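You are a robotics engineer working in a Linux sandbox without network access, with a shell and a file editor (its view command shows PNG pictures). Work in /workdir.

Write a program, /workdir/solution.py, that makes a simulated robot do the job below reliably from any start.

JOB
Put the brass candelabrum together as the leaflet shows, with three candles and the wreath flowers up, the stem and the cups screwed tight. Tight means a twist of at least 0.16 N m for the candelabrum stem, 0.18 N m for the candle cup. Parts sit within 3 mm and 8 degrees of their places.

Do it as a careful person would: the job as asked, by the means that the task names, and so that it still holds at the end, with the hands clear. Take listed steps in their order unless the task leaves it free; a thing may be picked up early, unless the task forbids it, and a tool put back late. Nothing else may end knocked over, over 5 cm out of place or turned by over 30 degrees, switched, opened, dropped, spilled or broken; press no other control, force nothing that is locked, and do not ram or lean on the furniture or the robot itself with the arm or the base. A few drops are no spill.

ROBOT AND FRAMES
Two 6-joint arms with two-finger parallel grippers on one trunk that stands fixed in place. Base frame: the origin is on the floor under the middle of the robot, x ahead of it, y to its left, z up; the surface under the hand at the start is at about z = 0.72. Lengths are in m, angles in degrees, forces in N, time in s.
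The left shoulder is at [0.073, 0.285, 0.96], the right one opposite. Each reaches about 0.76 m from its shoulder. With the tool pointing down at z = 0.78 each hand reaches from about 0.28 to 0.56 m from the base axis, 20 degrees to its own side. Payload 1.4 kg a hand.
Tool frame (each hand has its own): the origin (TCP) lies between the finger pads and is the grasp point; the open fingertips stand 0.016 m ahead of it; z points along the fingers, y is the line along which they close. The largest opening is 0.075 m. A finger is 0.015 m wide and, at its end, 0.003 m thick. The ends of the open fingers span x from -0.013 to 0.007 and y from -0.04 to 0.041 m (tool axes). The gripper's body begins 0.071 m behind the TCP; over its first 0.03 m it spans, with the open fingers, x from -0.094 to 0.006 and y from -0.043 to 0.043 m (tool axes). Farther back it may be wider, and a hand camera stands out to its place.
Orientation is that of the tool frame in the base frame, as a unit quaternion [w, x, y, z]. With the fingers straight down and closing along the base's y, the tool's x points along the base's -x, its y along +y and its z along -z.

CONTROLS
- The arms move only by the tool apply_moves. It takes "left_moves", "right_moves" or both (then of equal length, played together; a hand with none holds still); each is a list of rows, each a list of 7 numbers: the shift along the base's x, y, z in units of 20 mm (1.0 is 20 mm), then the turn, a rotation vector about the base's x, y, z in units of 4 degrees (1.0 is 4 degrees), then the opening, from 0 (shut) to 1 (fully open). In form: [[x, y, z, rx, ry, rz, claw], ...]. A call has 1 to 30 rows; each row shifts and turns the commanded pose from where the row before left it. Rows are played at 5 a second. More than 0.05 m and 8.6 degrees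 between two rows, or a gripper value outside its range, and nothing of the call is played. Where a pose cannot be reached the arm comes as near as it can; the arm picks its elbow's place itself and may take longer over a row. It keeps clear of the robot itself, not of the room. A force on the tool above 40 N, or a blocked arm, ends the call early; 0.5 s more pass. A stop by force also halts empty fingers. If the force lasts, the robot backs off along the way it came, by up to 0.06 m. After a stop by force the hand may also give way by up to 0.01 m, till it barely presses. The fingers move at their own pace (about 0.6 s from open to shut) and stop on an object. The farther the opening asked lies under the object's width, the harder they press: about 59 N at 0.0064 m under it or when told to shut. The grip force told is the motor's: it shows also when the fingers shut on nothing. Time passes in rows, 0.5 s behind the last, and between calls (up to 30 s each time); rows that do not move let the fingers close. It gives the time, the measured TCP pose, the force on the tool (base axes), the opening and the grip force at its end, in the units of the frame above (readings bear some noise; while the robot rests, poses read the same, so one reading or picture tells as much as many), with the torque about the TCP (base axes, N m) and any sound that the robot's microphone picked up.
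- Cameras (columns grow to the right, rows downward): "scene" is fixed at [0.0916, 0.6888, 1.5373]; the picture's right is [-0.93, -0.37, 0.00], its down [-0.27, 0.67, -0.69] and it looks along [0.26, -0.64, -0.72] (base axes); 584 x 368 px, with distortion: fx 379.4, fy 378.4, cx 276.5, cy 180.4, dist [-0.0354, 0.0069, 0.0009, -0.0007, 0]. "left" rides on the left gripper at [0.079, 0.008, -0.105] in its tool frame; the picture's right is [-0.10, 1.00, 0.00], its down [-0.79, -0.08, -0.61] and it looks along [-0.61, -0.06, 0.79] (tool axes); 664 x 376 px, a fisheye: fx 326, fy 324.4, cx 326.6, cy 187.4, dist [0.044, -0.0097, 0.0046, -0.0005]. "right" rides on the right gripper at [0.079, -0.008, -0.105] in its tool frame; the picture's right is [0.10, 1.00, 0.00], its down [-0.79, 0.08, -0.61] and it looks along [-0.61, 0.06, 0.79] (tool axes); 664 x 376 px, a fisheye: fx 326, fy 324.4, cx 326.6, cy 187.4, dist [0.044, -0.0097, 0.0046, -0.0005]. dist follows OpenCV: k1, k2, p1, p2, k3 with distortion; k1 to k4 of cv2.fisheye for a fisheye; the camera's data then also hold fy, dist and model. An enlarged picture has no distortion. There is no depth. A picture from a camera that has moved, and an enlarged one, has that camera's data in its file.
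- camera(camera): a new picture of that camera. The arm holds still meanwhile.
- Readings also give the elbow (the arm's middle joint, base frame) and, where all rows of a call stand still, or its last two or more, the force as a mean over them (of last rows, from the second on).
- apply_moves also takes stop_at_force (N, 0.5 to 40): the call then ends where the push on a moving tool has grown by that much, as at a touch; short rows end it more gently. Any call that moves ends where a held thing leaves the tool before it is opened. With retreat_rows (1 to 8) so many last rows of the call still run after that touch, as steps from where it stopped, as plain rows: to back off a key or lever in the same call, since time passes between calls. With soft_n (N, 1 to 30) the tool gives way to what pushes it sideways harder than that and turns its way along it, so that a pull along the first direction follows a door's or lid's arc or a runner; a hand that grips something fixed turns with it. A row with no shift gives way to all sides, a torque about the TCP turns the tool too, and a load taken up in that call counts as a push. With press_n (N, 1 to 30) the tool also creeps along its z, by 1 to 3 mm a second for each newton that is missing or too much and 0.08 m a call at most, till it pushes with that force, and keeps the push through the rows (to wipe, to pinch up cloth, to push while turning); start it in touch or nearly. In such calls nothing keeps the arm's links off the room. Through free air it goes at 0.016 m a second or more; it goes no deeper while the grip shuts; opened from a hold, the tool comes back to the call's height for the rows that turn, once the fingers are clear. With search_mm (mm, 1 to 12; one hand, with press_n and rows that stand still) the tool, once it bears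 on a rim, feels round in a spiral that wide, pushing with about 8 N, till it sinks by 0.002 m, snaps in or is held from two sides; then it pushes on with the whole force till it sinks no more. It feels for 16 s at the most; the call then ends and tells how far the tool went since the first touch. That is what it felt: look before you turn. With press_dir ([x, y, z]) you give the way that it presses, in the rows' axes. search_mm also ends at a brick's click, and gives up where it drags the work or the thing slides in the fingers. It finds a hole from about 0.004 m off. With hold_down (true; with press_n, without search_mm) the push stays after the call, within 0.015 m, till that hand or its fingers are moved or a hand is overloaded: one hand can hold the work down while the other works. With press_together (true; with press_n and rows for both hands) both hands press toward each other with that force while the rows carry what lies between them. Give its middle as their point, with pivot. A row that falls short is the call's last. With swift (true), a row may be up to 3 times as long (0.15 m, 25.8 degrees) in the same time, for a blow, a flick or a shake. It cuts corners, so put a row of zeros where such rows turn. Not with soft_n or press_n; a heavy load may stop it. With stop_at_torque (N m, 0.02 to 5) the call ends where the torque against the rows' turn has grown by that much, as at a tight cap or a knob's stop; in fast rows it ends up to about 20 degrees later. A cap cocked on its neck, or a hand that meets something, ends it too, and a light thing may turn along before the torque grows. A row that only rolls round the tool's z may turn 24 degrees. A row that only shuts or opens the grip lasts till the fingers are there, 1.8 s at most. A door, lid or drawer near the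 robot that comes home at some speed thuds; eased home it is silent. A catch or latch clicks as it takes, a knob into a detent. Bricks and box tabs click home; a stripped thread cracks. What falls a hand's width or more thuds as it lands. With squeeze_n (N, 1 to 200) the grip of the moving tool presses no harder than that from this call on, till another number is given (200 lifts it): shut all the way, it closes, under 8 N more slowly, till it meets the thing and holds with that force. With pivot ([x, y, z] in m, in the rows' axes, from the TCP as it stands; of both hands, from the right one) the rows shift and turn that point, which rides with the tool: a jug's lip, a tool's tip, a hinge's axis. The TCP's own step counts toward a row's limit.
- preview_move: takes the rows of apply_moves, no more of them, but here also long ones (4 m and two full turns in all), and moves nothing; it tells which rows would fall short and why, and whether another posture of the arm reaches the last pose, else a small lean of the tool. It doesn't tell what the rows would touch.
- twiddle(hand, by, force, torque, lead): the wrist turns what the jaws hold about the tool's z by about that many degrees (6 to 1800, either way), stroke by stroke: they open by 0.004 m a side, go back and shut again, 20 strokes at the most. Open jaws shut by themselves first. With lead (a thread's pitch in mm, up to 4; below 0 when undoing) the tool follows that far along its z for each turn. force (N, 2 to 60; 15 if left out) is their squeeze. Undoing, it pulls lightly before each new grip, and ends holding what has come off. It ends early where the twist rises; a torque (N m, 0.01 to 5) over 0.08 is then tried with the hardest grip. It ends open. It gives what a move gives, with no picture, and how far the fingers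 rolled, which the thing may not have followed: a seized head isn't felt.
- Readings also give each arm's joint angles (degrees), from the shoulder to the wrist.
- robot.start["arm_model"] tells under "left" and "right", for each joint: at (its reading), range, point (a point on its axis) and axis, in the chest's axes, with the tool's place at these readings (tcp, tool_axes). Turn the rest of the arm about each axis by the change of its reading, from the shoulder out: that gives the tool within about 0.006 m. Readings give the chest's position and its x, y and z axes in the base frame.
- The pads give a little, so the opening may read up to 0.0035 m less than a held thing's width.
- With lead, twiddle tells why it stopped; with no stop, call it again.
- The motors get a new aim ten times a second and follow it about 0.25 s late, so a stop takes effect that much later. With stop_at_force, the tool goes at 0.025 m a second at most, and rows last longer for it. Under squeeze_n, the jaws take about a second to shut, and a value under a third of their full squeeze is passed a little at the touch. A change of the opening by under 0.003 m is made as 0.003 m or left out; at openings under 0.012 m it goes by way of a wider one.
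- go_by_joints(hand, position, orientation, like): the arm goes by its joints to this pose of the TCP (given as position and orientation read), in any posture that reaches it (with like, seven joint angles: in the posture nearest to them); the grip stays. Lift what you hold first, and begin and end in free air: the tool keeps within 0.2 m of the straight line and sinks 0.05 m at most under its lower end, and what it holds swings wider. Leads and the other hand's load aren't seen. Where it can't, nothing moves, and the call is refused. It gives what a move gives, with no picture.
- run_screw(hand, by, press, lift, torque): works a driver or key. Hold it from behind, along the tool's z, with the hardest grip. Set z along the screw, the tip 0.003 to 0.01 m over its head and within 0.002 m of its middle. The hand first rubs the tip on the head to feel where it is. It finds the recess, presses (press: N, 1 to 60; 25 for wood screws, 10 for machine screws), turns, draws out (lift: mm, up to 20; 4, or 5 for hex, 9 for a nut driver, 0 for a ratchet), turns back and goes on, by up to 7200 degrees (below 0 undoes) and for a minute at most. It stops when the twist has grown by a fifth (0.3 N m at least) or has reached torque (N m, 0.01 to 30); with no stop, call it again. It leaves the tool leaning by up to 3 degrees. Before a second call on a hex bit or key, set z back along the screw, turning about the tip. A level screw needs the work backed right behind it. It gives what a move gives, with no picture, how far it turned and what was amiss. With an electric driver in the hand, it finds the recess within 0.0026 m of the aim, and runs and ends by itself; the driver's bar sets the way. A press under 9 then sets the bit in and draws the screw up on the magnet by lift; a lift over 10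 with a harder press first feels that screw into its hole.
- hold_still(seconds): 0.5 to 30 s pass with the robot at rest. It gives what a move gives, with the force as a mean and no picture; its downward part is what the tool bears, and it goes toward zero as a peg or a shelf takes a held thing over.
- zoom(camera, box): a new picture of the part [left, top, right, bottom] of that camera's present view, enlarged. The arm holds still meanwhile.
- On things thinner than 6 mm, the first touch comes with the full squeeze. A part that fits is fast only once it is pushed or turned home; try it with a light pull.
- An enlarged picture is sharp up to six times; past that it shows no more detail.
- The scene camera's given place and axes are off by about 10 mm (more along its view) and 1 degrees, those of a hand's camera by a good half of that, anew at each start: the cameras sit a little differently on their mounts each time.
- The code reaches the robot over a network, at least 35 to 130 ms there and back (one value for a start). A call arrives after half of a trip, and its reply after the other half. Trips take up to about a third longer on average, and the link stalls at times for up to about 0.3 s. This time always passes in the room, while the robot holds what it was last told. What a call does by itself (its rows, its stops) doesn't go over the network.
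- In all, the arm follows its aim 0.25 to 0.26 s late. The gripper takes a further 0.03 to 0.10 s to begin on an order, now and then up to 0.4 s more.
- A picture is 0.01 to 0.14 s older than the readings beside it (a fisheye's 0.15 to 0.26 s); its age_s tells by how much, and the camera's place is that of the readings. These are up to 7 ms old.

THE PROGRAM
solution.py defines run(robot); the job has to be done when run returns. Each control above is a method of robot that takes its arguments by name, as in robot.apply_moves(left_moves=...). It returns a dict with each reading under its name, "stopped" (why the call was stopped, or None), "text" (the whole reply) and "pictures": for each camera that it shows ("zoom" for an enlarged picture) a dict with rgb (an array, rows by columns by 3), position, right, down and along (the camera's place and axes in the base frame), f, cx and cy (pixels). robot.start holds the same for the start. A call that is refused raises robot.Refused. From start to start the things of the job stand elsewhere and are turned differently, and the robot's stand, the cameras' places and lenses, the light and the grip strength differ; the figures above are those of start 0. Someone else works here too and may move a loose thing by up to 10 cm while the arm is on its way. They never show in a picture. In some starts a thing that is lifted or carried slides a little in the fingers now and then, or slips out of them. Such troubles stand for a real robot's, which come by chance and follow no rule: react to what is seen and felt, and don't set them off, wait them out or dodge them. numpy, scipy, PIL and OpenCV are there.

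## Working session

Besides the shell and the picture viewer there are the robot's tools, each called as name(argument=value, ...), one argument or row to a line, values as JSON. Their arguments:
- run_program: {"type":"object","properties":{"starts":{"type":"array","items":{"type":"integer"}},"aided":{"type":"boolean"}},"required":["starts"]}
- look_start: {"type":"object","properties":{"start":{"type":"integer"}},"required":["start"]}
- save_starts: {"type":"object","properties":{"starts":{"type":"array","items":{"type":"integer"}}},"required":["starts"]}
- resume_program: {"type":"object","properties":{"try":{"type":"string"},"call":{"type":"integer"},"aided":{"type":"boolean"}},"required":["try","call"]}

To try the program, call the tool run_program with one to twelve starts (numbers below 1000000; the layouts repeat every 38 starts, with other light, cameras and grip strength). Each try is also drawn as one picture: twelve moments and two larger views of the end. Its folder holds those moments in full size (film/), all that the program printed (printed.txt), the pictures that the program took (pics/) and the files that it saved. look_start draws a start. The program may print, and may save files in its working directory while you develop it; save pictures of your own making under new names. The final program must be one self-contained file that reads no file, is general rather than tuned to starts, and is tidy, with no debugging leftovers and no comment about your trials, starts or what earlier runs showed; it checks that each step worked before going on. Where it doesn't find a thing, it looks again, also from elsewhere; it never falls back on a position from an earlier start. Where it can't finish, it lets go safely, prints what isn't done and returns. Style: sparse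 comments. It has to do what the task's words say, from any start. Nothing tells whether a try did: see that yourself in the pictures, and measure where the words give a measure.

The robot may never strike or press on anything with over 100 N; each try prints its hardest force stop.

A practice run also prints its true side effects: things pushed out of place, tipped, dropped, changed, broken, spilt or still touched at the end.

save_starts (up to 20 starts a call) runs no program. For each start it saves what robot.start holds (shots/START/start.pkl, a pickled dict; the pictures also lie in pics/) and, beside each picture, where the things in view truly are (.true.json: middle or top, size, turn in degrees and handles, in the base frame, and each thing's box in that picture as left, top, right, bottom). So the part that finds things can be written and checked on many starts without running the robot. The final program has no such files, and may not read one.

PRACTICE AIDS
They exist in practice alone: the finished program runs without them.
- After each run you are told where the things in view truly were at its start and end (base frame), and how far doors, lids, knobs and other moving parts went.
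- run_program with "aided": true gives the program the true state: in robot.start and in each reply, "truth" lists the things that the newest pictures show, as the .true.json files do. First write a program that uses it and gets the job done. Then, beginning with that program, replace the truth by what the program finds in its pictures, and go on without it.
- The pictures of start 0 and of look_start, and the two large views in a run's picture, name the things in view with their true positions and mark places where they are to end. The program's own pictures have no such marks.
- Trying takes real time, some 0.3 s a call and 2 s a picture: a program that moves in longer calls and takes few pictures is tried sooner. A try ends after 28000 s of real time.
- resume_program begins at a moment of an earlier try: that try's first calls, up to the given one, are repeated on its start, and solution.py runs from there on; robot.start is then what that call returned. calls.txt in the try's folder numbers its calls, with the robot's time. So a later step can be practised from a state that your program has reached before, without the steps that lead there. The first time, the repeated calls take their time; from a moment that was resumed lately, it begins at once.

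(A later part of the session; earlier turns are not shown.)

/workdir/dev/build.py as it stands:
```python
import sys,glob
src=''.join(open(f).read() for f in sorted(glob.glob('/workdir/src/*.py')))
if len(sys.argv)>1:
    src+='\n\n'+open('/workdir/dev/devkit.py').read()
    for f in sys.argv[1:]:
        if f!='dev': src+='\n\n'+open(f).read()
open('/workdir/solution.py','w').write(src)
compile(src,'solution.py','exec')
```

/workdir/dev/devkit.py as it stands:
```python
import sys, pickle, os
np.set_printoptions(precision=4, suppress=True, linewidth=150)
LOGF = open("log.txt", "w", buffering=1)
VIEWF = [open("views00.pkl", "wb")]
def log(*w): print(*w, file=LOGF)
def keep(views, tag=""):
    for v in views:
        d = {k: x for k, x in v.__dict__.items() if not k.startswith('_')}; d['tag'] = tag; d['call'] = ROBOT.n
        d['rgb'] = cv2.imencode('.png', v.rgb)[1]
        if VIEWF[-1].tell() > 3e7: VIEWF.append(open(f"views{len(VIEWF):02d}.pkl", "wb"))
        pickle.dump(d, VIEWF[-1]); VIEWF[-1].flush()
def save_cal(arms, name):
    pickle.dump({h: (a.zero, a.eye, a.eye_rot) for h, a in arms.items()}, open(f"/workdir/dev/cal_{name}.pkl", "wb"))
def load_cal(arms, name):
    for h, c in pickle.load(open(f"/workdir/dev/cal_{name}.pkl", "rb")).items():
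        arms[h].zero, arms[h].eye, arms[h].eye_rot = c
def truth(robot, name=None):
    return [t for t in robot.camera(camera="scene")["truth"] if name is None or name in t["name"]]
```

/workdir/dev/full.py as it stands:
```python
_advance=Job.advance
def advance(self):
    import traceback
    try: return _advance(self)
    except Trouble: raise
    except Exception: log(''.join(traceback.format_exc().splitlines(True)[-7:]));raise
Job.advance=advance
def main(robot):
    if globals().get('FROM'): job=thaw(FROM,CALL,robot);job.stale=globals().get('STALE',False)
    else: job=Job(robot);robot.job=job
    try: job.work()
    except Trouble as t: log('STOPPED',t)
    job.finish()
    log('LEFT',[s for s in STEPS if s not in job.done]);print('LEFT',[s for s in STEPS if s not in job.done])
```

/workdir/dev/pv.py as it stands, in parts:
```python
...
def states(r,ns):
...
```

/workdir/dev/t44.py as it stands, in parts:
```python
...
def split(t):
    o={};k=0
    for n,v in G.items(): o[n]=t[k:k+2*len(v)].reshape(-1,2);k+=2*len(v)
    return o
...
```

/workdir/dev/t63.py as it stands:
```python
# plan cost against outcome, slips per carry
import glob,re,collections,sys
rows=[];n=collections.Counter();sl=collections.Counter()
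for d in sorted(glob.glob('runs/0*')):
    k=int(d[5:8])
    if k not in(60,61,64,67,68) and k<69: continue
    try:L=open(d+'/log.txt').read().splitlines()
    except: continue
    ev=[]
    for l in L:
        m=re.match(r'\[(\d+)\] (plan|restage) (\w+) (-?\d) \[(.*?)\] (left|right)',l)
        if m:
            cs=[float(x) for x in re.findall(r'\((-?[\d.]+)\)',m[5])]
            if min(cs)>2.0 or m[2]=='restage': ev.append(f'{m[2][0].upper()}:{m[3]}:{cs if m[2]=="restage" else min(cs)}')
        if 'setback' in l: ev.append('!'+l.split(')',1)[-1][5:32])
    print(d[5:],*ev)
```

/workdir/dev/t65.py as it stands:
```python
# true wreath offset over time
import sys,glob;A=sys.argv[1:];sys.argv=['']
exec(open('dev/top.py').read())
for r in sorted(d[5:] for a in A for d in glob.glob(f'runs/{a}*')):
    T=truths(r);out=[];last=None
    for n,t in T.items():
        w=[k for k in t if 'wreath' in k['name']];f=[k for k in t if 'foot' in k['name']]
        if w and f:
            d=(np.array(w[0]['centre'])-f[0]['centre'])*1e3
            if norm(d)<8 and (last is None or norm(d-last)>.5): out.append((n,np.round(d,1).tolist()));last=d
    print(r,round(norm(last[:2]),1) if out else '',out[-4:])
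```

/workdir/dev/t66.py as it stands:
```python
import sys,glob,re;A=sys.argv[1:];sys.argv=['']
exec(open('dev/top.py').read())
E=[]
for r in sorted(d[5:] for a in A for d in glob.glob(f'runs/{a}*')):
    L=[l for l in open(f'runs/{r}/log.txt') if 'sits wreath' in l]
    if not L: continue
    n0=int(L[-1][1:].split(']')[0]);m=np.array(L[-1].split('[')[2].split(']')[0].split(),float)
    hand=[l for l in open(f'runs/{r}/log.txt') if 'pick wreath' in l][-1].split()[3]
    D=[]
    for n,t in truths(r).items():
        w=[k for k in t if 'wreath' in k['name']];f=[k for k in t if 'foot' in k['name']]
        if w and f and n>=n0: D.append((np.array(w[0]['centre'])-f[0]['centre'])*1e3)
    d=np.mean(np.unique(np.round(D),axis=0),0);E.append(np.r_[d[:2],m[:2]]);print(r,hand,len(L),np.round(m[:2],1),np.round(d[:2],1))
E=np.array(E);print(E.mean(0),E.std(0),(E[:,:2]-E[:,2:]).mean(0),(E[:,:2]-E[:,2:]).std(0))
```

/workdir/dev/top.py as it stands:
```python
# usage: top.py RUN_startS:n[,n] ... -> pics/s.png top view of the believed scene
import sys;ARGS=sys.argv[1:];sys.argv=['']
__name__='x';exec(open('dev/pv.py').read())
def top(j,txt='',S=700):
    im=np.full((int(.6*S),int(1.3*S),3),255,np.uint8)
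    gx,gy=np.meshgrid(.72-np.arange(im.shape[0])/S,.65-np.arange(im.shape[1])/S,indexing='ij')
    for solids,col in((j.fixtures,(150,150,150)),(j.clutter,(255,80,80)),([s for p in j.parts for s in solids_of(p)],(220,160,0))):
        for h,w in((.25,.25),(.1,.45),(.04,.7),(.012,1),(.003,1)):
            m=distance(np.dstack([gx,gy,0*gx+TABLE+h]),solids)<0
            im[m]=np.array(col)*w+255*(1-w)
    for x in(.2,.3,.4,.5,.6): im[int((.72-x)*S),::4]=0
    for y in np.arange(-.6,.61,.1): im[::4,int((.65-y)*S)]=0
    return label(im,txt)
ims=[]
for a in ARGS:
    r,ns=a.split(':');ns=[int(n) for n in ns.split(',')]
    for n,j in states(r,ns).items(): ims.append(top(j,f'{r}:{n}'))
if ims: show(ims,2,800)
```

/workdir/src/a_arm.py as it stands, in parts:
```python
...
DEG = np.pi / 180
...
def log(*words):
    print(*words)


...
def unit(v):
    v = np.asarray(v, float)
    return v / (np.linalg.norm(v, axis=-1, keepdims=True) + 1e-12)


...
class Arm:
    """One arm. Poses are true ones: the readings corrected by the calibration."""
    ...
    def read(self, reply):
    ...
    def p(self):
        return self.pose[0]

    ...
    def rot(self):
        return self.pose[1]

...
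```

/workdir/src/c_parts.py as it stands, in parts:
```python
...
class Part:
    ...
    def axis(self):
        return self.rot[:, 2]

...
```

run_program(
  starts=[43,44,45,46,47,48],
  aided=true,
)

```text
start 43: the program ran to its end; ended at 1569 s after 695 calls; force stops 0; side effects: none; picture: runs/070_start43/film.png
truly, at the start (base frame, m): candelabrum foot middle [0.482, -0.05, 0.738], turned 172.0 degrees; box wreath middle [0.327, 0.111, 0.73], turned -93.0 degrees; cross arm middle [0.439, 0.273, 0.771], turned -38.0 degrees; drip pan middle [0.292, -0.453, 0.726], turned -4.0 degrees; table candle middle [0.489, -0.231, 0.783], turned -90.0 degrees; drip pan middle [0.379, -0.291, 0.726], turned 104.0 degrees; table candle middle [0.489, -0.306, 0.783], turned -90.0 degrees; drip pan middle [0.295, -0.134, 0.726], turned -88.0 degrees; table candle middle [0.489, -0.381, 0.783], turned -90.0 degrees; candelabrum stem middle [0.483, 0.11, 0.734], turned -2.0 degrees; candle cup middle [0.536, -0.46, 0.734], turned -110.0 degrees; candle cup middle [0.303, -0.053, 0.734], turned 118.0 degrees; candle cup middle [0.42, -0.433, 0.734], turned -13.0 degrees; drip pan board middle [0.31, -0.295, 0.731], turned -90.0 degrees; candle block middle [0.489, -0.306, 0.733], turned -90.0 degrees; branch stand middle [0.439, 0.273, 0.759], turned -128.0 degrees
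truly, at the end (base frame, m): candelabrum foot middle [0.391, -0.019, 0.738], turned 172.0 degrees; box wreath middle [0.391, -0.016, 0.736], turned -79.0 degrees; cross arm middle [0.391, -0.019, 0.806], turned -61.0 degrees; drip pan middle [0.391, -0.019, 0.843], turned 105.0 degrees; table candle middle [0.349, 0.058, 0.888], turned -51.0 degrees; drip pan middle [0.433, -0.096, 0.819], turned 135.0 degrees; table candle middle [0.433, -0.097, 0.887], turned -58.0 degrees; drip pan middle [0.348, 0.058, 0.819], turned -27.0 degrees; table candle middle [0.391, -0.019, 0.912], turned -39.0 degrees; candelabrum stem middle [0.391, -0.019, 0.796], turned -34.0 degrees; candle cup middle [0.433, -0.096, 0.834], turned -170.0 degrees; candle cup middle [0.391, -0.019, 0.858], turned 99.0 degrees; candle cup middle [0.348, 0.058, 0.834], turned 63.0 degrees; grooved post middle [0.32, 0.52, 0.784], turned 0.0 degrees; grooved post middle [0.32, 0.58, 0.784], turned 90.0 degrees; drip pan board middle [0.31, -0.295, 0.731], turned -90.0 degrees
LEFT []

start 44: the program ran to its end; ended at 1462 s after 672 calls; force stops 0; side effects: none; picture: runs/070_start44/film.png
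truly, at the start (base frame, m): candelabrum foot middle [0.472, 0.049, 0.738], turned 177.0 degrees; box wreath middle [0.449, 0.269, 0.73], turned 89.0 degrees; cross arm middle [0.432, 0.526, 0.771], turned 11.0 degrees; drip pan middle [0.372, -0.178, 0.734], turned -14.0 degrees; table candle middle [0.462, -0.127, 0.783], turned -76.0 degrees; drip pan middle [0.349, 0.027, 0.726], turned 165.0 degrees; table candle middle [0.48, -0.2, 0.783], turned -76.0 degrees; drip pan middle [0.354, -0.286, 0.726], turned 47.0 degrees; table candle middle [0.498, -0.273, 0.783], turned -76.0 degrees; candelabrum stem middle [0.49, 0.414, 0.734], turned -25.0 degrees; candle cup middle [0.366, 0.157, 0.734], turned -65.0 degrees; candle cup middle [0.272, -0.273, 0.734], turned -110.0 degrees; candle cup middle [0.532, -0.051, 0.734], turned 14.0 degrees; drip pan board middle [0.348, -0.144, 0.731], turned -89.0 degrees; candle block middle [0.48, -0.2, 0.733], turned -76.0 degrees; rattle leaflet middle [0.721, -0.11, 0.853], turned 90.0 degrees
truly, at the end (base frame, m): candelabrum foot middle [0.444, 0.017, 0.738], turned 177.0 degrees; box wreath middle [0.444, 0.017, 0.736], turned 32.0 degrees; cross arm middle [0.444, 0.017, 0.806], turned -97.0 degrees; drip pan middle [0.444, 0.017, 0.843], turned 18.0 degrees; table candle middle [0.444, 0.017, 0.912], turned -66.0 degrees; drip pan middle [0.456, 0.104, 0.819], turned -163.0 degrees; table candle middle [0.433, -0.071, 0.888], turned -56.0 degrees; drip pan middle [0.433, -0.07, 0.819], turned 121.0 degrees; table candle middle [0.456, 0.104, 0.888], turned -26.0 degrees; candelabrum stem middle [0.444, 0.017, 0.796], turned 122.0 degrees; candle cup middle [0.456, 0.104, 0.834], turned 70.0 degrees; candle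 cup middle [0.444, 0.017, 0.858], turned -167.0 degrees; candle cup middle [0.433, -0.071, 0.834], turned 149.0 degrees; fork middle [0.196, -0.501, 0.766], turned 0.0 degrees; branch stand middle [0.432, 0.526, 0.759], turned -79.0 degrees; soup plate middle [0.238, -0.698, 0.784], turned -109.0 degrees
LEFT []

start 45: the program ran to its end; ended at 1653 s after 773 calls; force stops 0; side effects: none; picture: runs/070_start45/film.png
truly, at the start (base frame, m): candelabrum foot middle [0.561, 0.128, 0.738], turned 176.0 degrees; box wreath middle [0.369, 0.155, 0.73], turned 96.0 degrees; cross arm middle [0.466, 0.492, 0.771], turned -19.0 degrees; drip pan middle [0.343, -0.201, 0.726], turned -75.0 degrees; table candle middle [0.585, -0.14, 0.783], turned -90.0 degrees; drip pan middle [0.373, 0.028, 0.726], turned -54.0 degrees; table candle middle [0.585, -0.215, 0.783], turned -90.0 degrees; drip pan middle [0.517, -0.142, 0.726], turned 3.0 degrees; table candle middle [0.585, -0.29, 0.783], turned -90.0 degrees; candelabrum stem middle [0.548, 0.296, 0.734], turned 155.0 degrees; candle cup middle [0.606, -0.371, 0.734], turned -110.0 degrees; candle cup middle [0.529, -0.227, 0.734], turned 103.0 degrees; candle cup middle [0.34, -0.325, 0.734], turned 114.0 degrees; fork middle [0.246, -0.551, 0.766], turned 0.0 degrees; soup plate middle [0.288, -0.748, 0.784], turned -109.0 degrees; glass charger plate middle [0.29, -0.75, 0.77], turned -50.0 degrees
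truly, at the end (base frame, m): candelabrum foot middle [0.46, -0.008, 0.738], turned 165.0 degrees; box wreath middle [0.46, -0.007, 0.736], turned 127.0 degrees; cross arm middle [0.46, -0.009, 0.806], turned -91.0 degrees; drip pan middle [0.459, -0.097, 0.819], turned -104.0 degrees; table candle middle [0.462, 0.079, 0.888], turned -60.0 degrees; drip pan middle [0.463, 0.079, 0.819], turned -62.0 degrees; table candle middle [0.46, -0.009, 0.912], turned -62.0 degrees; drip pan middle [0.461, -0.009, 0.843], turned -51.0 degrees; table candle middle [0.457, -0.097, 0.888], turned -60.0 degrees; candelabrum stem middle [0.46, -0.008, 0.796], turned 69.0 degrees; candle cup middle [0.458, -0.097, 0.834], turned -30.0 degrees; candle cup middle [0.46, -0.008, 0.858], turned 41.0 degrees; candle cup middle [0.462, 0.079, 0.834], turned -148.0 degrees; fork middle [0.246, -0.551, 0.766], turned 0.0 degrees; branch stand middle [0.462, 0.491, 0.759], turned -109.0 degrees; grooved post middle [0.42, 0.62, 0.784], turned 0.0 degrees
LEFT []

start 46: the program ran to its end; ended at 1536 s after 694 calls; force stops 0; side effects: none; picture: runs/070_start46/film.png
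truly, at the start (base frame, m): candelabrum foot middle [0.33, -0.024, 0.738], turned -77.0 degrees; box wreath middle [0.344, 0.234, 0.73], turned 128.0 degrees; cross arm middle [0.462, 0.414, 0.771], turned 10.0 degrees; drip pan middle [0.284, -0.148, 0.726], turned 169.0 degrees; table candle middle [0.495, -0.18, 0.783], turned -87.0 degrees; drip pan middle [0.411, -0.271, 0.728], turned 8.0 degrees; table candle middle [0.499, -0.255, 0.783], turned -87.0 degrees; drip pan middle [0.456, -0.413, 0.726], turned -121.0 degrees; table candle middle [0.503, -0.33, 0.783], turned -87.0 degrees; candelabrum stem middle [0.504, 0.297, 0.734], turned -44.0 degrees; candle cup middle [0.445, 0.06, 0.734], turned -81.0 degrees; candle cup middle [0.511, -0.075, 0.734], turned -119.0 degrees; candle cup middle [0.448, -0.009, 0.734], turned -172.0 degrees; drip pan board middle [0.365, -0.261, 0.731], turned -91.0 degrees; candle block middle [0.499, -0.255, 0.733], turned -87.0 degrees; branch stand middle [0.462, 0.414, 0.759], turned -80.0 degrees
truly, at the end (base frame, m): candelabrum foot middle [0.33, -0.022, 0.738], turned -76.0 degrees; box wreath middle [0.33, -0.022, 0.736], turned 136.0 degrees; cross arm middle [0.33, -0.022, 0.806], turned -80.0 degrees; drip pan middle [0.33, -0.022, 0.843], turned -82.0 degrees; table candle middle [0.315, 0.064, 0.887], turned -47.0 degrees; drip pan middle [0.315, 0.064, 0.819], turned 65.0 degrees; table candle middle [0.345, -0.109, 0.888], turned -70.0 degrees; drip pan middle [0.345, -0.109, 0.819], turned -84.0 degrees; table candle middle [0.33, -0.022, 0.911], turned -31.0 degrees; candelabrum stem middle [0.33, -0.022, 0.796], turned 65.0 degrees; candle cup middle [0.345, -0.109, 0.834], turned 47.0 degrees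; candle cup middle [0.315, 0.065, 0.834], turned 110.0 degrees; candle cup middle [0.33, -0.022, 0.858], turned 46.0 degrees; grooved post middle [0.37, 0.57, 0.784], turned 0.0 degrees; fork middle [0.195, -0.601, 0.766], turned 0.0 degrees; drip pan board middle [0.365, -0.261, 0.731], turned -91.0 degrees
LEFT []

start 47: the program ran to its end; ended at 1571 s after 703 calls; force stops 0; side effects: none; picture: runs/070_start47/film.png
truly, at the start (base frame, m): candelabrum foot middle [0.424, -0.037, 0.738], turned -155.0 degrees; box wreath middle [0.259, 0.118, 0.73], turned 83.0 degrees; cross arm middle [0.452, 0.234, 0.771], turned -39.0 degrees; drip pan middle [0.379, -0.198, 0.726], turned 30.0 degrees; table candle middle [0.502, -0.194, 0.783], turned -104.0 degrees; drip pan middle [0.252, -0.453, 0.726], turned 108.0 degrees; table candle middle [0.485, -0.267, 0.783], turned -104.0 degrees; drip pan middle [0.231, -0.135, 0.726], turned -86.0 degrees; table candle middle [0.467, -0.339, 0.783], turned -104.0 degrees; candelabrum stem middle [0.244, -0.03, 0.734], turned 105.0 degrees; candle cup middle [0.439, -0.415, 0.734], turned -118.0 degrees; candle cup middle [0.295, -0.134, 0.734], turned 70.0 degrees; candle cup middle [0.227, -0.347, 0.734], turned 80.0 degrees; drip pan board middle [0.325, -0.309, 0.731], turned -91.0 degrees; candle block middle [0.485, -0.266, 0.733], turned -104.0 degrees; branch stand middle [0.452, 0.234, 0.759], turned -129.0 degrees
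truly, at the end (base frame, m): candelabrum foot middle [0.365, -0.02, 0.738], turned -165.0 degrees; box wreath middle [0.366, -0.02, 0.736], turned 122.0 degrees; cross arm middle [0.365, -0.02, 0.806], turned -69.0 degrees; drip pan middle [0.335, 0.062, 0.819], turned 40.0 degrees; table candle middle [0.334, 0.063, 0.888], turned -53.0 degrees; drip pan middle [0.397, -0.102, 0.819], turned 128.0 degrees; table candle middle [0.365, -0.02, 0.911], turned -66.0 degrees; drip pan middle [0.366, -0.02, 0.843], turned -68.0 degrees; table candle middle [0.396, -0.102, 0.888], turned -75.0 degrees; candelabrum stem middle [0.365, -0.02, 0.796], turned 39.0 degrees; candle cup middle [0.396, -0.102, 0.834], turned 163.0 degrees; candle cup middle [0.365, -0.02, 0.858], turned 128.0 degrees; grooved post middle [0.32, 0.52, 0.784], turned 0.0 degrees; grooved post middle [0.32, 0.58, 0.784], turned 90.0 degrees; drip pan board middle [0.325, -0.309, 0.731], turned -91.0 degrees; side pane middle [0.422, 0.538, 0.775], turned -90.0 degrees
LEFT []

start 48: the program ran to its end; ended at 1622 s after 755 calls; force stops 0; side effects: none; picture: runs/070_start48/film.png
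truly, at the start (base frame, m): candelabrum foot middle [0.497, 0.104, 0.738], turned 2.0 degrees; box wreath middle [0.421, 0.286, 0.73], turned 126.0 degrees; cross arm middle [0.543, 0.47, 0.771], turned 32.0 degrees; drip pan middle [0.445, -0.104, 0.731], turned 133.0 degrees; table candle middle [0.546, -0.05, 0.783], turned -68.0 degrees; drip pan middle [0.371, 0.059, 0.726], turned 18.0 degrees; table candle middle [0.574, -0.12, 0.783], turned -68.0 degrees; drip pan middle [0.446, -0.339, 0.726], turned 116.0 degrees; table candle middle [0.602, -0.189, 0.783], turned -68.0 degrees; candelabrum stem middle [0.573, 0.308, 0.734], turned 93.0 degrees; candle cup middle [0.642, 0.067, 0.734], turned 92.0 degrees; candle cup middle [0.475, -0.2, 0.734], turned -100.0 degrees; candle cup middle [0.338, -0.28, 0.734], turned 58.0 degrees; drip pan board middle [0.41, -0.195, 0.731], turned -90.0 degrees; candle block middle [0.574, -0.12, 0.733], turned -68.0 degrees; fork middle [0.246, -0.551, 0.766], turned 0.0 degrees
truly, at the end (base frame, m): candelabrum foot middle [0.35, 0.161, 0.738], turned -68.0 degrees; box wreath middle [0.35, 0.163, 0.736], turned 105.0 degrees; cross arm middle [0.349, 0.16, 0.806], turned -44.0 degrees; drip pan middle [0.287, 0.221, 0.819], turned -162.0 degrees; table candle middle [0.35, 0.161, 0.911], turned -39.0 degrees; drip pan middle [0.412, 0.099, 0.819], turned 109.0 degrees; table candle middle [0.412, 0.099, 0.887], turned -36.0 degrees; drip pan middle [0.35, 0.16, 0.843], turned -162.0 degrees; table candle middle [0.286, 0.221, 0.887], turned -7.0 degrees; candelabrum stem middle [0.35, 0.161, 0.796], turned 113.0 degrees; candle cup middle [0.286, 0.222, 0.834], turned -128.0 degrees; candle cup middle [0.35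, 0.161, 0.858], turned -152.0 degrees; candle cup middle [0.413, 0.099, 0.834], turned -124.0 degrees; fork middle [0.246, -0.551, 0.766], turned 0.0 degrees; grooved post middle [0.42, 0.62, 0.784], turned 0.0 degrees; drip pan board middle [0.41, -0.195, 0.731], turned -90.0 degrees
LEFT []
```

```bash
cd /workdir; python3 dev/t58.py 070 | cut -c1-200; python3 dev/t63.py | grep 070; python3 dev/t65.py 070; python3 dev/t66.py 070; grep -h "wreath" runs/070_start43/log.txt runs/070_start48/log.txt | grep -v "scene\|guess" | cut -c1-170
```

```text
070_start43 R:stem:[2.5] P:wreath:2.05 R:cup:[3.16, 2.86, 2.6] R:cup:[2.79]
070_start44 P:stem:2.1 P:cross:5.61
070_start45 P:wreath:2.13 P:cross:3.68 !pan is not where it was R:cup:[4.17, 3.61]
070_start46
070_start47 R:cup:[5.24, 2.88]
070_start48 P:cross:5.28 R:cup:[4.07]
070_start43 3.0 [(199, [0.0, 2.0, 1.0]), (204, [0.0, 2.0, -2.0]), (441, [0.0, 3.0, -2.0])]
070_start44 0.0 [(198, [0.0, 0.0, 2.0]), (203, [0.0, 0.0, -2.0]), (370, [0.0, 0.0, -1.0]), (421, [0.0, 0.0, -2.0])]
070_start45 1.0 [(242, [1.0, 0.0, 2.0]), (248, [1.0, 1.0, 3.0]), (253, [0.0, 2.0, -2.0]), (468, [0.0, 1.0, -2.0])]
070_start46 0.0 [(202, [0.0, 1.0, 2.0]), (207, [0.0, 0.0, -2.0]), (372, [0.0, 1.0, -2.0]), (542, [0.0, 0.0, -2.0])]
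070_start47 1.0 [(189, [1.0, 0.0, 2.0]), (194, [1.0, 0.0, -2.0])]
070_start48 2.0 [(333, [0.0, 2.0, -1.0]), (338, [0.0, 2.0, -2.0]), (465, [0.0, 1.0, -2.0]), (586, [0.0, 2.0, -2.0])]
070_start43 left 1 [0.4 2. ] [0.  2.5]
070_start44 left 1 [0.1 0.1] [0. 0.]
070_start45 left 1 [-0.8  0.8] [0.  1.5]
070_start46 left 1 [ 0.1 -0.3] [0.  0.5]
070_start47 left 1 [ 0.7 -0.1] [1. 0.]
070_start48 left 1 [-0.2  1.8] [0.  1.7]
[0.1667 1.0278 0.0391 0.7094] [0.3727 0.93   0.4945 0.8826] [0.1276 0.3183] [0.3876 0.369 ]
[182] plan wreath 0 [np.float64(2.05)] left (array([ 0.3804, -0.0068,  0.7312]), array([0., 0., 1.]))
[185]   refine wreath 1 1.0 [-0.3271  0.1261  0.0229] [ 0. -0.  1.]
[186] pick wreath left [-0.436   1.6109 -0.1394] tilt 14.0 [ 0.     -0.0422  0.0287]
[194]   measure wreath 2 [0.88 0.8 ] 4.2 sd [0. 0. 0.] hold [-1.1 -1.3 -0.3] [ 1.2 -0.1  0. ] base [ 1.1 -2.  -1.4] None
[200]   measure wreath 2 [0.88 0.82] 3.7 sd [0. 0. 0.] hold [-0.2 -0.1 -0.1] [ 0.1 -0.3  0.1] base [-0.4 -1.1  0.6] None
[200]   wreath 3 [0.7549 0.9258 3.6424]
[205]   measure wreath 2 [0.88 0.8 ] 3.0 sd [0. 0. 0.] hold [ 1.   1.4 -0.7] [ 0.1  0.  -0. ] base [0.  0.7 0.3] None
[205]   sits wreath [0.3961 1.9535 0.1587] 0.1
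[205] == done ('wreath', 0)
[160] plan wreath 0 [np.float64(1.9)] left (array([0.3608, 0.1569, 0.7304]), array([0., 0., 1.]))
[163]   refine wreath 1 1.0 [ 2.3704 -0.867   0.047 ] [-0.  0.  1.]
[164] pick wreath left [-0.718  -1.7686  0.5743] tilt 14.0 [0.     0.0422 0.0301]
[171]   measure wreath 2 [0.38 0.88] 2.0 sd [0. 0. 0.] hold [-1.8  0.4 -0.8] [0.2 0.5 0.1] base [0.7 0.5 2.6] None
[180]   measure wreath 2 [0.38 0.79] 1.3 sd [0. 0. 0.] hold [-0.  -0.2 -0.5] [ 0.1 -0.  -0. ] base [-0.4 -0.9 -0.6] None
[180]   wreath 6 [0.419  1.5908 4.925 ]
[183]   measure wreath 2 [0.38 0.8 ] 0.7 sd [0. 0. 0.] hold [-0.1 -0.1 -0.2] [ 0.3 -0.4 -0.1] base [ 0.2 -0.2  0.1] None
[183]   wreath 7 [0.0597 0.7536 3.2146]
[188]   measure wreath 2 [0.75 0.7 ] 1.8 sd [0. 0. 0.] hold [2.2 1.5 0.2] [0.1 0.1 0. ] base [-0.3  0.8 -0. ] None
[188]   sits wreath [-0.2108  1.7562  0.1685] 0.2
[188] == done ('wreath', 0)Traceback (most recent call last):
  File "/workdir/dev/t58.py", line 14, in <module>
    ys=np.array([rel(S[n],kind,stud) for n in range(int(m[1]),int(m[4])+1)]);ys=ys[np.isfinite(ys)]
                 ~~~^^^^^^^^^^^^^^^^
  File "/workdir/dev/t58.py", line 9, in rel
    a=max(j.arms,key=lambda a:a.reply['time']);T=a.reply['truth'];p=j.place_of(kind,stud)
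  File "/workdir/dev/t58.py", line 9, in <lambda>
    a=max(j.arms,key=lambda a:a.reply['time']);T=a.reply['truth'];p=j.place_of(kind,stud)
                              ^^^^^^^
AttributeError: 'Arm' object has no attribute 'reply'
```

```bash
cd /workdir && cat >> dev/full.py <<'E'
_read=Arm.read
def read_(s,r): _read(s,r);s.reply=r
Arm.read=read_
E
cat > dev/t67.py <<'E'
import sys,glob,re;A=sys.argv[1:];sys.argv=['']
exec(open('dev/top.py').read())
E=[]
f=lambda s:np.array(s.split(),float)
for r in sorted(d[5:] for a in A for d in glob.glob(f'runs/{a}*')):
    L=open(f'runs/{r}/log.txt').read().splitlines()
    for i,l in enumerate(L):
        m=re.match(r'\[(\d+)\]\s+wreath (\d+) \[(.*)\]',l)
        if m and 'sits wreath' in L[i+2]:
            n=int(m[1]);n2=int(L[i+2][1:].split(']')[0]);b=f(m[3]);a=f(L[i+2].split('[')[2][:-1])
            if n2-n>6: print(r,'timeout');continue
            j=states(r,[n])[n];arm=next(k for k in j.arms if k.part)
            out=unit((arm.p-arm.part.p)*[1,1,0]);tx=unit(arm.rot[:,0]*[1,1,0])
            sh=re.search(r'\[(\S+) ',L[i-1].split('wreath')[1])[1]
            d=a-b;E.append([d@out,d@tx,b@out,b@tx]);print(r,arm.hand,m[2],sh,'before',np.round([b@out,b@tx,b[2]],1),'shift out,x',np.round(E[-1][:2],1),'tilt',np.round([arm.part.axis@out/DEG,arm.part.axis@tx/DEG],1),'side',np.sign(arm.hold.p[1]),np.round(tx[:2],1),round(arm.gap*1e3,1))
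print(np.mean(E,0),np.std(E,0))
E
timeout 560 python3 dev/t67.py 070 069 068 067 064 061 060
```

```text
Traceback (most recent call last):
  File "/workdir/dev/t67.py", line 10, in <module>
    n=int(m[1]);n2=int(L[i+2][1:].split(']')[0]);b=f(m[3]);a=f(L[i+2].split('[')[2][:-1])
                                                             ~^^^^^^^^^^^^^^^^^^^^^^^^^^^
  File "/workdir/dev/t67.py", line 4, in <lambda>
    f=lambda s:np.array(s.split(),float)
               ~~~~~~~~^^^^^^^^^^^^^^^^^
ValueError: could not convert string to float: '-0.3686]'
```

```bash
cd /workdir && sed -i "s/split('\[')\[2\]\[:-1\]/split('[')[2].split(']')[0]/" dev/t67.py && timeout 560 python3 dev/t67.py 070 069 068 067 064 061 060 | sed 's/start//;s/shift out,x/sh/;s/before/b/'
```

```text
Traceback (most recent call last):
  File "/workdir/dev/t67.py", line 12, in <module>
    j=states(r,[n])[n];arm=next(k for k in j.arms if k.part)
                           ~~~~^^^^^^^^^^^^^^^^^^^^^^^^^^^^^
StopIteration
```

```bash
cd /workdir && sed -i "s/j=states(r,\[n\])\[n\];/j=states(r,[n-1])[n-1];/" dev/t67.py && timeout 560 python3 dev/t67.py 070 069 068 067 064 061 060 | sed 's/start//;s/shift out,x/sh/;s/before/b/'
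```

```text
060_1 left 1 0.62 b [0.9 0.1 3.6] sh [-0.4 -1.3] tilt [ 0.2 -0.1] side -1.0 [-0.9  0.4] 26.7
060_28 left 2 0.75 b [-1.  -0.4  3.4] sh [1.4 0.4] tilt [0.1 0.1] side -1.0 [-1.  -0.2] 26.2
060_6 left 4 0.62 b [-0.5  0.1  4.1] sh [-0.6 -0.9] tilt [-0.1 -0. ] side 1.0 [-0.3  0.9] 23.2
060_7 left 3 0.88 b [-0.2 -0.1  4.7] sh [-0.5 -0.9] tilt [ 0. -0.] side -1.0 [-1.  -0.2] 23.9
061_12 left 6 0.88 b [ 0.8 -0.7  3.6] sh [-0.1 -0.4] tilt [-0.1  0.1] side -1.0 [-1.   0.2] 26.2
061_14 left 1 0.75 b [ 0.1 -0.3  4.2] sh [-0.5 -0.9] tilt [0.3 0.2] side -1.0 [-0.9  0.3] 23.0
061_15 left 0 0.88 b [-0.2 -0.6  5.1] sh [-0.  -0.2] tilt [ 0. -0.] side -1.0 [-0.9  0.4] 23.4
061_16 left 4 0.62 b [-0.4 -0.7  4.2] sh [ 1. -0.] tilt [0.1 0. ] side -1.0 [-0.9  0.5] 25.8
061_9 left 1 0.88 b [ 0.6 -0.6  3.1] sh [0.7 1.2] tilt [-0.2 -0.3] side -1.0 [-0.9  0.3] 25.9
064_51 left 3 0.75 b [ 0.6 -0.3  2.7] sh [-0.5 -0.3] tilt [-0.1 -0.2] side -1.0 [-0.9  0.3] 23.0
064_55 left 1 0.88 b [-0.4 -0.6  3.5] sh [1.2 0.4] tilt [-0.1  0.1] side -1.0 [-1.   0.2] 25.6
064_56 left 8 0.88 b [1.2 0.4 3.3] sh [ 0.8 -0.3] tilt [0. 0.] side -1.0 [-0.9  0.3] 24.7
064_57 right 4 0.88 b [ 0.1 -0.2  2.3] sh [ 0.8 -0.2] tilt [-0.1  0.2] side 1.0 [-0.8 -0.6] 26.2
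064_58 left 1 1. b [ 0.2 -0.3  5.3] sh [ 1.1 -1.2] tilt [0.2 0.1] side -1.0 [-0.9  0.5] 25.9
064_59 left 6 0.38 b [-0.5 -1.   6.1] sh [ 1.8 -2.4] tilt [0.  0.2] side 1.0 [-0.3  0.9] 26.2
067_23 left 3 0.88 b [-0.  -0.8  3.8] sh [ 0.1 -0.2] tilt [-0.  -0.1] side -1.0 [-0.9  0.4] 26.4
067_24 left 0 0.88 b [-0.5 -0.4  4.1] sh [1.6 0.2] tilt [ 0.  -0.1] side -1.0 [-0.8  0.6] 26.2
067_25 left 3 1. b [-0.5 -0.7  5. ] sh [ 0.4 -0. ] tilt [ 0.  -0.1] side -1.0 [-0.9  0.3] 26.1
067_26 left 5 0.62 b [-0.5 -0.4  5.1] sh [-0.5  0.6] tilt [ 0. -0.] side -1.0 [-0.9  0.5] 23.2
067_27 left 4 0.62 b [-0.7 -0.2  2.5] sh [ 0.4 -0.6] tilt [-0.1  0. ] side -1.0 [-0.9  0.5] 25.6
068_29 left 1 0.88 b [-0.  -0.3  4.2] sh [ 0.8 -0.4] tilt [-0.1 -0. ] side -1.0 [-0.9  0.4] 25.5
068_30 left 0 0.88 b [ 0.7 -0.8  4.1] sh [-0.2  0.4] tilt [-0.1  0.1] side -1.0 [-0.9  0.5] 23.2
068_31 left 0 0.88 b [ 0.6 -0.2  3.2] sh [2.3 0.1] tilt [ 0.1 -0.2] side -1.0 [-0.8  0.6] 24.8
068_31 left 7 0.88 b [0.  0.4 4.6] sh [3.9 0.4] tilt [0.5 0.1] side -1.0 [-0.8  0.6] 23.8
068_31 right 0 0.75 b [ 0.1 -0.4  4.6] sh [0.3 0.5] tilt [0.1 0.1] side 1.0 [-0.9 -0.5] 26.3
068_32 left 9 1.12 b [ 0.4 -0.5  5.4] sh [-1.4 -0.7] tilt [ 0.1 -0. ] side -1.0 [-0.9  0.3] 24.8
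068_33 left 3 0.75 b [-0.7  0.   3.6] sh [-0.1 -0.3] tilt [ 0.  -0.1] side -1.0 [-0.9  0.4] 23.1
068_35 left 4 0.88 b [ 0.9 -0.8  4.3] sh [1.  0.3] tilt [ 0. -0.] side -1.0 [-0.9  0.5] 24.6
069_34 left 0 0.75 b [-0.2 -0.5  3.4] sh [ 1.  -0.2] tilt [-0.   0.2] side -1.0 [-0.8  0.6] 23.7
069_36 left 1 0.75 b [ 0.1 -0.7  3.8] sh [1.3 0.2] tilt [0.2 0. ] side -1.0 [-0.9  0.5] 26.2
069_37 left 5 0.75 b [-0.1 -0.8  4.9] sh [-0.2 -0.5] tilt [0.  0.1] side -1.0 [-1.   0.2] 25.1
069_40 left 1 1. b [-0.  -0.4  2.3] sh [-0.1  0.6] tilt [ 0.2 -0.1] side -1.0 [-0.9  0.3] 23.2
069_41 left 0 0.75 b [-1.1 -0.2  3.7] sh [0.4 0.2] tilt [ 0.2 -0.1] side -1.0 [-0.9  0.4] 23.8
069_42 timeout
070_43 left 3 0.88 b [ 1.1 -0.4  3.6] sh [0.9 0.7] tilt [-0.  -0.1] side -1.0 [-0.9  0.3] 26.5
070_44 left 4 0.62 b [-0.4  1.1  3.4] sh [ 0.3 -1. ] tilt [-0.1 -0.1] side 1.0 [-0.3  0.9] 23.2
070_45 left 10 0.88 b [ 0.4 -0.4  5.9] sh [0.5 1.2] tilt [-0.  -0.2] side -1.0 [-1.  0.] 24.6
070_46 left 0 0.88 b [ 0.2 -0.1  3.2] sh [-0.5 -0.1] tilt [-0.3  0.2] side -1.0 [-0.9  0.5] 23.7
070_47 left 1 0.88 b [ 0.2 -0.8  4.6] sh [-0.   0.1] tilt [-0. -0.] side -1.0 [-0.9  0.3] 26.4
070_48 left 7 0.38 b [-0.7  0.3  3.2] sh [-0.7  0.7] tilt [-0.1  0.1] side 1.0 [-0.9  0.5] 23.4
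[ 0.4462 -0.1223  0.0159 -0.3402] [0.9588 0.7019 0.5626 0.4086]
```

```bash
cd /workdir && python3 dev/build.py dev/jkit.py dev/full.py
```

```text
(no output)
```

run_program(
  starts=[32,35,55,59,16,57],
  aided=true,
)

```text
start 32: the program ran to its end; ended at 1548 s after 710 calls; force stops 0; side effects: none; picture: runs/071_start32/film.png
truly, at the start (base frame, m): candelabrum foot middle [0.37, -0.05, 0.738], turned 72.0 degrees; box wreath middle [0.39, 0.118, 0.73], turned 165.0 degrees; cross arm middle [0.442, 0.349, 0.771], turned 5.0 degrees; drip pan middle [0.231, -0.207, 0.726], turned 81.0 degrees; table candle middle [0.478, -0.284, 0.783], turned -90.0 degrees; drip pan middle [0.276, -0.298, 0.728], turned -134.0 degrees; table candle middle [0.478, -0.359, 0.783], turned -90.0 degrees; drip pan middle [0.381, -0.422, 0.726], turned 46.0 degrees; table candle middle [0.478, -0.434, 0.783], turned -90.0 degrees; candelabrum stem middle [0.236, 0.351, 0.734], turned 72.0 degrees; candle cup middle [0.515, 0.082, 0.734], turned -104.0 degrees; candle cup middle [0.243, 0.001, 0.734], turned 68.0 degrees; candle cup middle [0.44, -0.192, 0.734], turned 2.0 degrees; drip pan board middle [0.321, -0.286, 0.731], turned -86.0 degrees; candle block middle [0.478, -0.359, 0.733], turned -90.0 degrees; rattle leaflet middle [0.671, -0.26, 0.853], turned 90.0 degrees
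truly, at the end (base frame, m): candelabrum foot middle [0.37, -0.05, 0.738], turned 72.0 degrees; box wreath middle [0.37, -0.05, 0.736], turned 175.0 degrees; cross arm middle [0.371, -0.05, 0.806], turned -89.0 degrees; drip pan middle [0.371, -0.05, 0.843], turned 110.0 degrees; table candle middle [0.373, -0.138, 0.888], turned -60.0 degrees; drip pan middle [0.369, 0.038, 0.819], turned 179.0 degrees; table candle middle [0.369, 0.038, 0.887], turned -30.0 degrees; drip pan middle [0.373, -0.138, 0.819], turned 142.0 degrees; table candle middle [0.37, -0.05, 0.911], turned -31.0 degrees; candelabrum stem middle [0.37, -0.05, 0.796], turned 135.0 degrees; candle cup middle [0.373, -0.138, 0.834], turned 161.0 degrees; candle cup middle [0.37, -0.05, 0.858], turned 101.0 degrees; candle cup middle [0.369, 0.038, 0.834], turned 162.0 degrees; grooved post middle [0.32, 0.52, 0.784], turned 0.0 degrees; grooved post middle [0.32, 0.58, 0.784], turned 90.0 degrees; drip pan board middle [0.321, -0.286, 0.731], turned -86.0 degrees
LEFT []

start 35: the program ran to its end; ended at 1693 s after 797 calls; force stops 0; side effects: none; picture: runs/071_start35/film.png
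truly, at the start (base frame, m): candelabrum foot middle [0.397, 0.019, 0.738], turned 12.0 degrees; box wreath middle [0.438, 0.217, 0.73], turned -50.0 degrees; cross arm middle [0.417, 0.387, 0.771], turned 29.0 degrees; drip pan middle [0.216, -0.273, 0.726], turned 153.0 degrees; table candle middle [0.486, -0.208, 0.783], turned -84.0 degrees; drip pan middle [0.393, -0.186, 0.726], turned -110.0 degrees; table candle middle [0.494, -0.282, 0.783], turned -84.0 degrees; drip pan middle [0.411, -0.105, 0.726], turned 3.0 degrees; table candle middle [0.502, -0.357, 0.783], turned -84.0 degrees; candelabrum stem middle [0.25, 0.019, 0.734], turned 22.0 degrees; candle cup middle [0.384, -0.389, 0.734], turned -59.0 degrees; candle cup middle [0.529, -0.045, 0.734], turned 90.0 degrees; candle cup middle [0.218, -0.122, 0.734], turned 110.0 degrees; drip pan board middle [0.31, -0.245, 0.731], turned -90.0 degrees; candle block middle [0.494, -0.282, 0.733], turned -84.0 degrees; branch stand middle [0.417, 0.387, 0.759], turned -61.0 degrees
truly, at the end (base frame, m): candelabrum foot middle [0.323, -0.049, 0.738], turned -9.0 degrees; box wreath middle [0.324, -0.048, 0.736], turned -69.0 degrees; cross arm middle [0.323, -0.049, 0.806], turned -93.0 degrees; drip pan middle [0.323, -0.049, 0.843], turned 93.0 degrees; table candle middle [0.317, -0.137, 0.887], turned -65.0 degrees; drip pan middle [0.329, 0.039, 0.819], turned -10.0 degrees; table candle middle [0.328, 0.039, 0.888], turned -33.0 degrees; drip pan middle [0.318, -0.136, 0.819], turned 170.0 degrees; table candle middle [0.322, -0.049, 0.912], turned -24.0 degrees; candelabrum stem middle [0.323, -0.049, 0.796], turned -83.0 degrees; candle cup middle [0.318, -0.137, 0.834], turned -52.0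 degrees; candle cup middle [0.328, 0.039, 0.834], turned -61.0 degrees; candle cup middle [0.323, -0.049, 0.858], turned -74.0 degrees; grooved post middle [0.32, 0.57, 0.784], turned 0.0 degrees; branch stand middle [0.414, 0.386, 0.759], turned -61.0 degrees; fork middle [0.145, -0.601, 0.766], turned 0.0 degrees
LEFT []

start 55: the program ran to its end; ended at 1727 s after 743 calls; force stops 0; side effects: none; picture: runs/071_start55/film.png
truly, at the start (base frame, m): candelabrum foot middle [0.52, 0.001, 0.738], turned -82.0 degrees; box wreath middle [0.35, 0.222, 0.73], turned -42.0 degrees; cross arm middle [0.394, 0.37, 0.771], turned -5.0 degrees; drip pan middle [0.54, -0.148, 0.726], turned 138.0 degrees; table candle middle [0.529, -0.259, 0.783], turned -75.0 degrees; drip pan middle [0.302, 0.017, 0.726], turned -34.0 degrees; table candle middle [0.548, -0.331, 0.783], turned -75.0 degrees; drip pan middle [0.293, -0.403, 0.726], turned -126.0 degrees; table candle middle [0.568, -0.404, 0.783], turned -75.0 degrees; candelabrum stem middle [0.373, 0.047, 0.734], turned -128.0 degrees; candle cup middle [0.422, -0.342, 0.734], turned -107.0 degrees; candle cup middle [0.431, -0.167, 0.734], turned 42.0 degrees; candle cup middle [0.298, -0.134, 0.734], turned 84.0 degrees; drip pan board middle [0.357, -0.293, 0.731], turned -90.0 degrees; candle block middle [0.548, -0.331, 0.733], turned -75.0 degrees; rattle leaflet middle [0.721, -0.26, 0.853], turned 90.0 degrees
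truly, at the end (base frame, m): candelabrum foot middle [0.372, -0.07, 0.738], turned -83.0 degrees; box wreath middle [0.373, -0.069, 0.736], turned -14.0 degrees; cross arm middle [0.372, -0.07, 0.806], turned -61.0 degrees; drip pan middle [0.372, -0.071, 0.843], turned 155.0 degrees; table candle middle [0.329, 0.007, 0.888], turned -25.0 degrees; drip pan middle [0.329, 0.007, 0.819], turned -6.0 degrees; table candle middle [0.415, -0.147, 0.887], turned -54.0 degrees; drip pan middle [0.415, -0.147, 0.819], turned -67.0 degrees; table candle middle [0.372, -0.071, 0.912], turned -27.0 degrees; candelabrum stem middle [0.372, -0.07, 0.796], turned -52.0 degrees; candle cup middle [0.33, 0.007, 0.834], turned -117.0 degrees; candle cup middle [0.415, -0.147, 0.834], turned -65.0 degrees; candle cup middle [0.372, -0.07, 0.858], turned -174.0 degrees; grooved post middle [0.37, 0.52, 0.784], turned 0.0 degrees; branch stand middle [0.392, 0.37, 0.759], turned -95.0 degrees; drip pan board middle [0.357, -0.293, 0.731], turned -90.0 degrees
LEFT []

start 59: the program ran to its end; ended at 1524 s after 666 calls; force stops 0; side effects: none; picture: runs/071_start59/film.png
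truly, at the start (base frame, m): candelabrum foot middle [0.516, 0.109, 0.738], turned 86.0 degrees; box wreath middle [0.414, 0.295, 0.73], turned 9.0 degrees; cross arm middle [0.444, 0.439, 0.771], turned 8.0 degrees; drip pan middle [0.371, 0.015, 0.726], turned -121.0 degrees; table candle middle [0.611, -0.094, 0.783], turned -89.0 degrees; drip pan middle [0.319, -0.093, 0.726], turned -154.0 degrees; table candle middle [0.612, -0.169, 0.783], turned -89.0 degrees; drip pan middle [0.313, -0.215, 0.726], turned 69.0 degrees; table candle middle [0.613, -0.244, 0.783], turned -89.0 degrees; candelabrum stem middle [0.579, 0.293, 0.734], turned -35.0 degrees; candle cup middle [0.392, 0.167, 0.734], turned -69.0 degrees; candle cup middle [0.494, -0.008, 0.734], turned 122.0 degrees; candle cup middle [0.598, -0.034, 0.734], turned -177.0 degrees; drip pan board middle [0.41, -0.145, 0.731], turned -90.0 degrees; candle block middle [0.612, -0.169, 0.733], turned -89.0 degrees; branch stand middle [0.444, 0.439, 0.759], turned -82.0 degrees
truly, at the end (base frame, m): candelabrum foot middle [0.441, 0.089, 0.738], turned 75.0 degrees; box wreath middle [0.441, 0.089, 0.736], turned 20.0 degrees; cross arm middle [0.441, 0.09, 0.806], turned -100.0 degrees; drip pan middle [0.441, 0.089, 0.843], turned 88.0 degrees; table candle middle [0.456, 0.176, 0.888], turned -57.0 degrees; drip pan middle [0.425, 0.004, 0.819], turned -152.0 degrees; table candle middle [0.441, 0.089, 0.912], turned -50.0 degrees; drip pan middle [0.456, 0.176, 0.819], turned 121.0 degrees; table candle middle [0.425, 0.003, 0.888], turned -51.0 degrees; candelabrum stem middle [0.441, 0.089, 0.796], turned -110.0 degrees; candle cup middle [0.425, 0.003, 0.834], turned -126.0 degrees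; candle cup middle [0.456, 0.176, 0.834], turned -175.0 degrees; candle cup middle [0.441, 0.089, 0.858], turned -130.0 degrees; fork middle [0.246, -0.501, 0.766], turned 0.0 degrees; branch stand middle [0.442, 0.439, 0.759], turned -82.0 degrees; soup plate middle [0.288, -0.698, 0.784], turned -109.0 degrees
LEFT []

start 16: the program ran to its end; ended at 782 s after 383 calls; force stops 0; side effects: none; picture: runs/071_start16/film.png
truly, at the start (base frame, m): candelabrum foot middle [0.355, 0.082, 0.738], turned -98.0 degrees; box wreath middle [0.53, 0.221, 0.73], turned 88.0 degrees; cross arm middle [0.405, 0.518, 0.771], turned 18.0 degrees; drip pan middle [0.541, -0.322, 0.726], turned -135.0 degrees; table candle middle [0.482, -0.046, 0.783], turned -96.0 degrees; drip pan middle [0.388, -0.093, 0.735], turned -109.0 degrees; table candle middle [0.475, -0.121, 0.783], turned -96.0 degrees; drip pan middle [0.29, -0.279, 0.726], turned 145.0 degrees; table candle middle [0.467, -0.196, 0.783], turned -96.0 degrees; candelabrum stem middle [0.539, 0.37, 0.734], turned 141.0 degrees; candle cup middle [0.474, 0.053, 0.734], turned -47.0 degrees; candle cup middle [0.274, -0.042, 0.734], turned 116.0 degrees; candle cup middle [0.552, 0.061, 0.734], turned 117.0 degrees; drip pan board middle [0.37, -0.157, 0.731], turned -86.0 degrees; candle block middle [0.475, -0.121, 0.733], turned -96.0 degrees; branch stand middle [0.405, 0.518, 0.759], turned -72.0 degrees
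truly, at the end (base frame, m): candelabrum foot middle [0.335, 0.059, 0.738], turned -89.0 degrees; box wreath middle [0.497, 0.194, 0.73], turned 73.0 degrees; cross arm middle [0.405, 0.518, 0.771], turned 18.0 degrees; drip pan middle [0.541, -0.322, 0.726], turned -135.0 degrees; table candle middle [0.482, -0.046, 0.783], turned -96.0 degrees; drip pan middle [0.393, 0.247, 0.726], turned 38.0 degrees; table candle middle [0.475, -0.121, 0.783], turned -96.0 degrees; drip pan middle [0.29, -0.279, 0.726], turned 145.0 degrees; table candle middle [0.467, -0.196, 0.783], turned -96.0 degrees; candelabrum stem middle [0.463, 0.188, 0.747], turned 30.0 degrees; candle cup middle [0.558, 0.47, 0.735], turned -80.0 degrees; candle cup middle [0.334, 0.312, 0.735], turned -99.0 degrees; candle cup middle [0.552, 0.061, 0.734], turned 117.0 degrees; fork middle [0.196, -0.501, 0.766], turned 0.0 degrees; branch stand middle [0.405, 0.518, 0.759], turned -72.0 degrees; grooved post middle [0.37, 0.67, 0.784], turned 0.0 degrees
LEFT [('stem', 0), ('wreath', 0), ('cross', 0), ('pan', 1), ('pan', -1), ('pan', 0), ('cup', 0), ('cup', 1), ('cup', -1), ('candle', 1), ('candle', -1), ('candle', 0)]

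start 57: the program ran to its end; ended at 1966 s after 942 calls; force stops 0; side effects: none; picture: runs/071_start57/film.png
truly, at the start (base frame, m): candelabrum foot middle [0.392, -0.137, 0.738], turned -89.0 degrees; box wreath middle [0.353, 0.054, 0.73], turned 14.0 degrees; cross arm middle [0.365, 0.32, 0.771], turned 10.0 degrees; drip pan middle [0.426, -0.433, 0.726], turned 139.0 degrees; table candle middle [0.545, -0.302, 0.783], turned -80.0 degrees; drip pan middle [0.327, -0.489, 0.729], turned -178.0 degrees; table candle middle [0.558, -0.376, 0.783], turned -80.0 degrees; drip pan middle [0.274, -0.269, 0.726], turned -112.0 degrees; table candle middle [0.572, -0.45, 0.783], turned -80.0 degrees; candelabrum stem middle [0.493, 0.111, 0.734], turned -138.0 degrees; candle cup middle [0.514, -0.093, 0.734], turned 168.0 degrees; candle cup middle [0.265, -0.396, 0.734], turned -65.0 degrees; candle cup middle [0.464, -0.328, 0.734], turned 146.0 degrees; drip pan board middle [0.352, -0.359, 0.731], turned -89.0 degrees; candle block middle [0.558, -0.376, 0.733], turned -80.0 degrees; fork middle [0.195, -0.701, 0.766], turned 0.0 degrees
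truly, at the end (base frame, m): candelabrum foot middle [0.314, -0.093, 0.738], turned -79.0 degrees; box wreath middle [0.316, -0.092, 0.736], turned -56.0 degrees; cross arm middle [0.314, -0.092, 0.806], turned -89.0 degrees; drip pan middle [0.316, -0.18, 0.819], turned 179.0 degrees; table candle middle [0.316, -0.181, 0.888], turned -44.0 degrees; drip pan middle [0.314, -0.093, 0.843], turned -28.0 degrees; table candle middle [0.312, -0.004, 0.888], turned -20.0 degrees; drip pan middle [0.312, -0.005, 0.819], turned -4.0 degrees; table candle middle [0.314, -0.093, 0.912], turned -20.0 degrees; candelabrum stem middle [0.314, -0.093, 0.796], turned -42.0 degrees; candle cup middle [0.314, -0.093, 0.858], turned 97.0 degrees; candle cup middle [0.316, -0.18, 0.834], turned -86.0 degrees; candle cup middle [0.312, -0.004, 0.834], turned 85.0 degrees; grooved post middle [0.37, 0.47, 0.784], turned 0.0 degrees; grooved post middle [0.37, 0.53, 0.784], turned 90.0 degrees; drip pan board middle [0.352, -0.359, 0.731], turned -89.0 degrees
LEFT []
```

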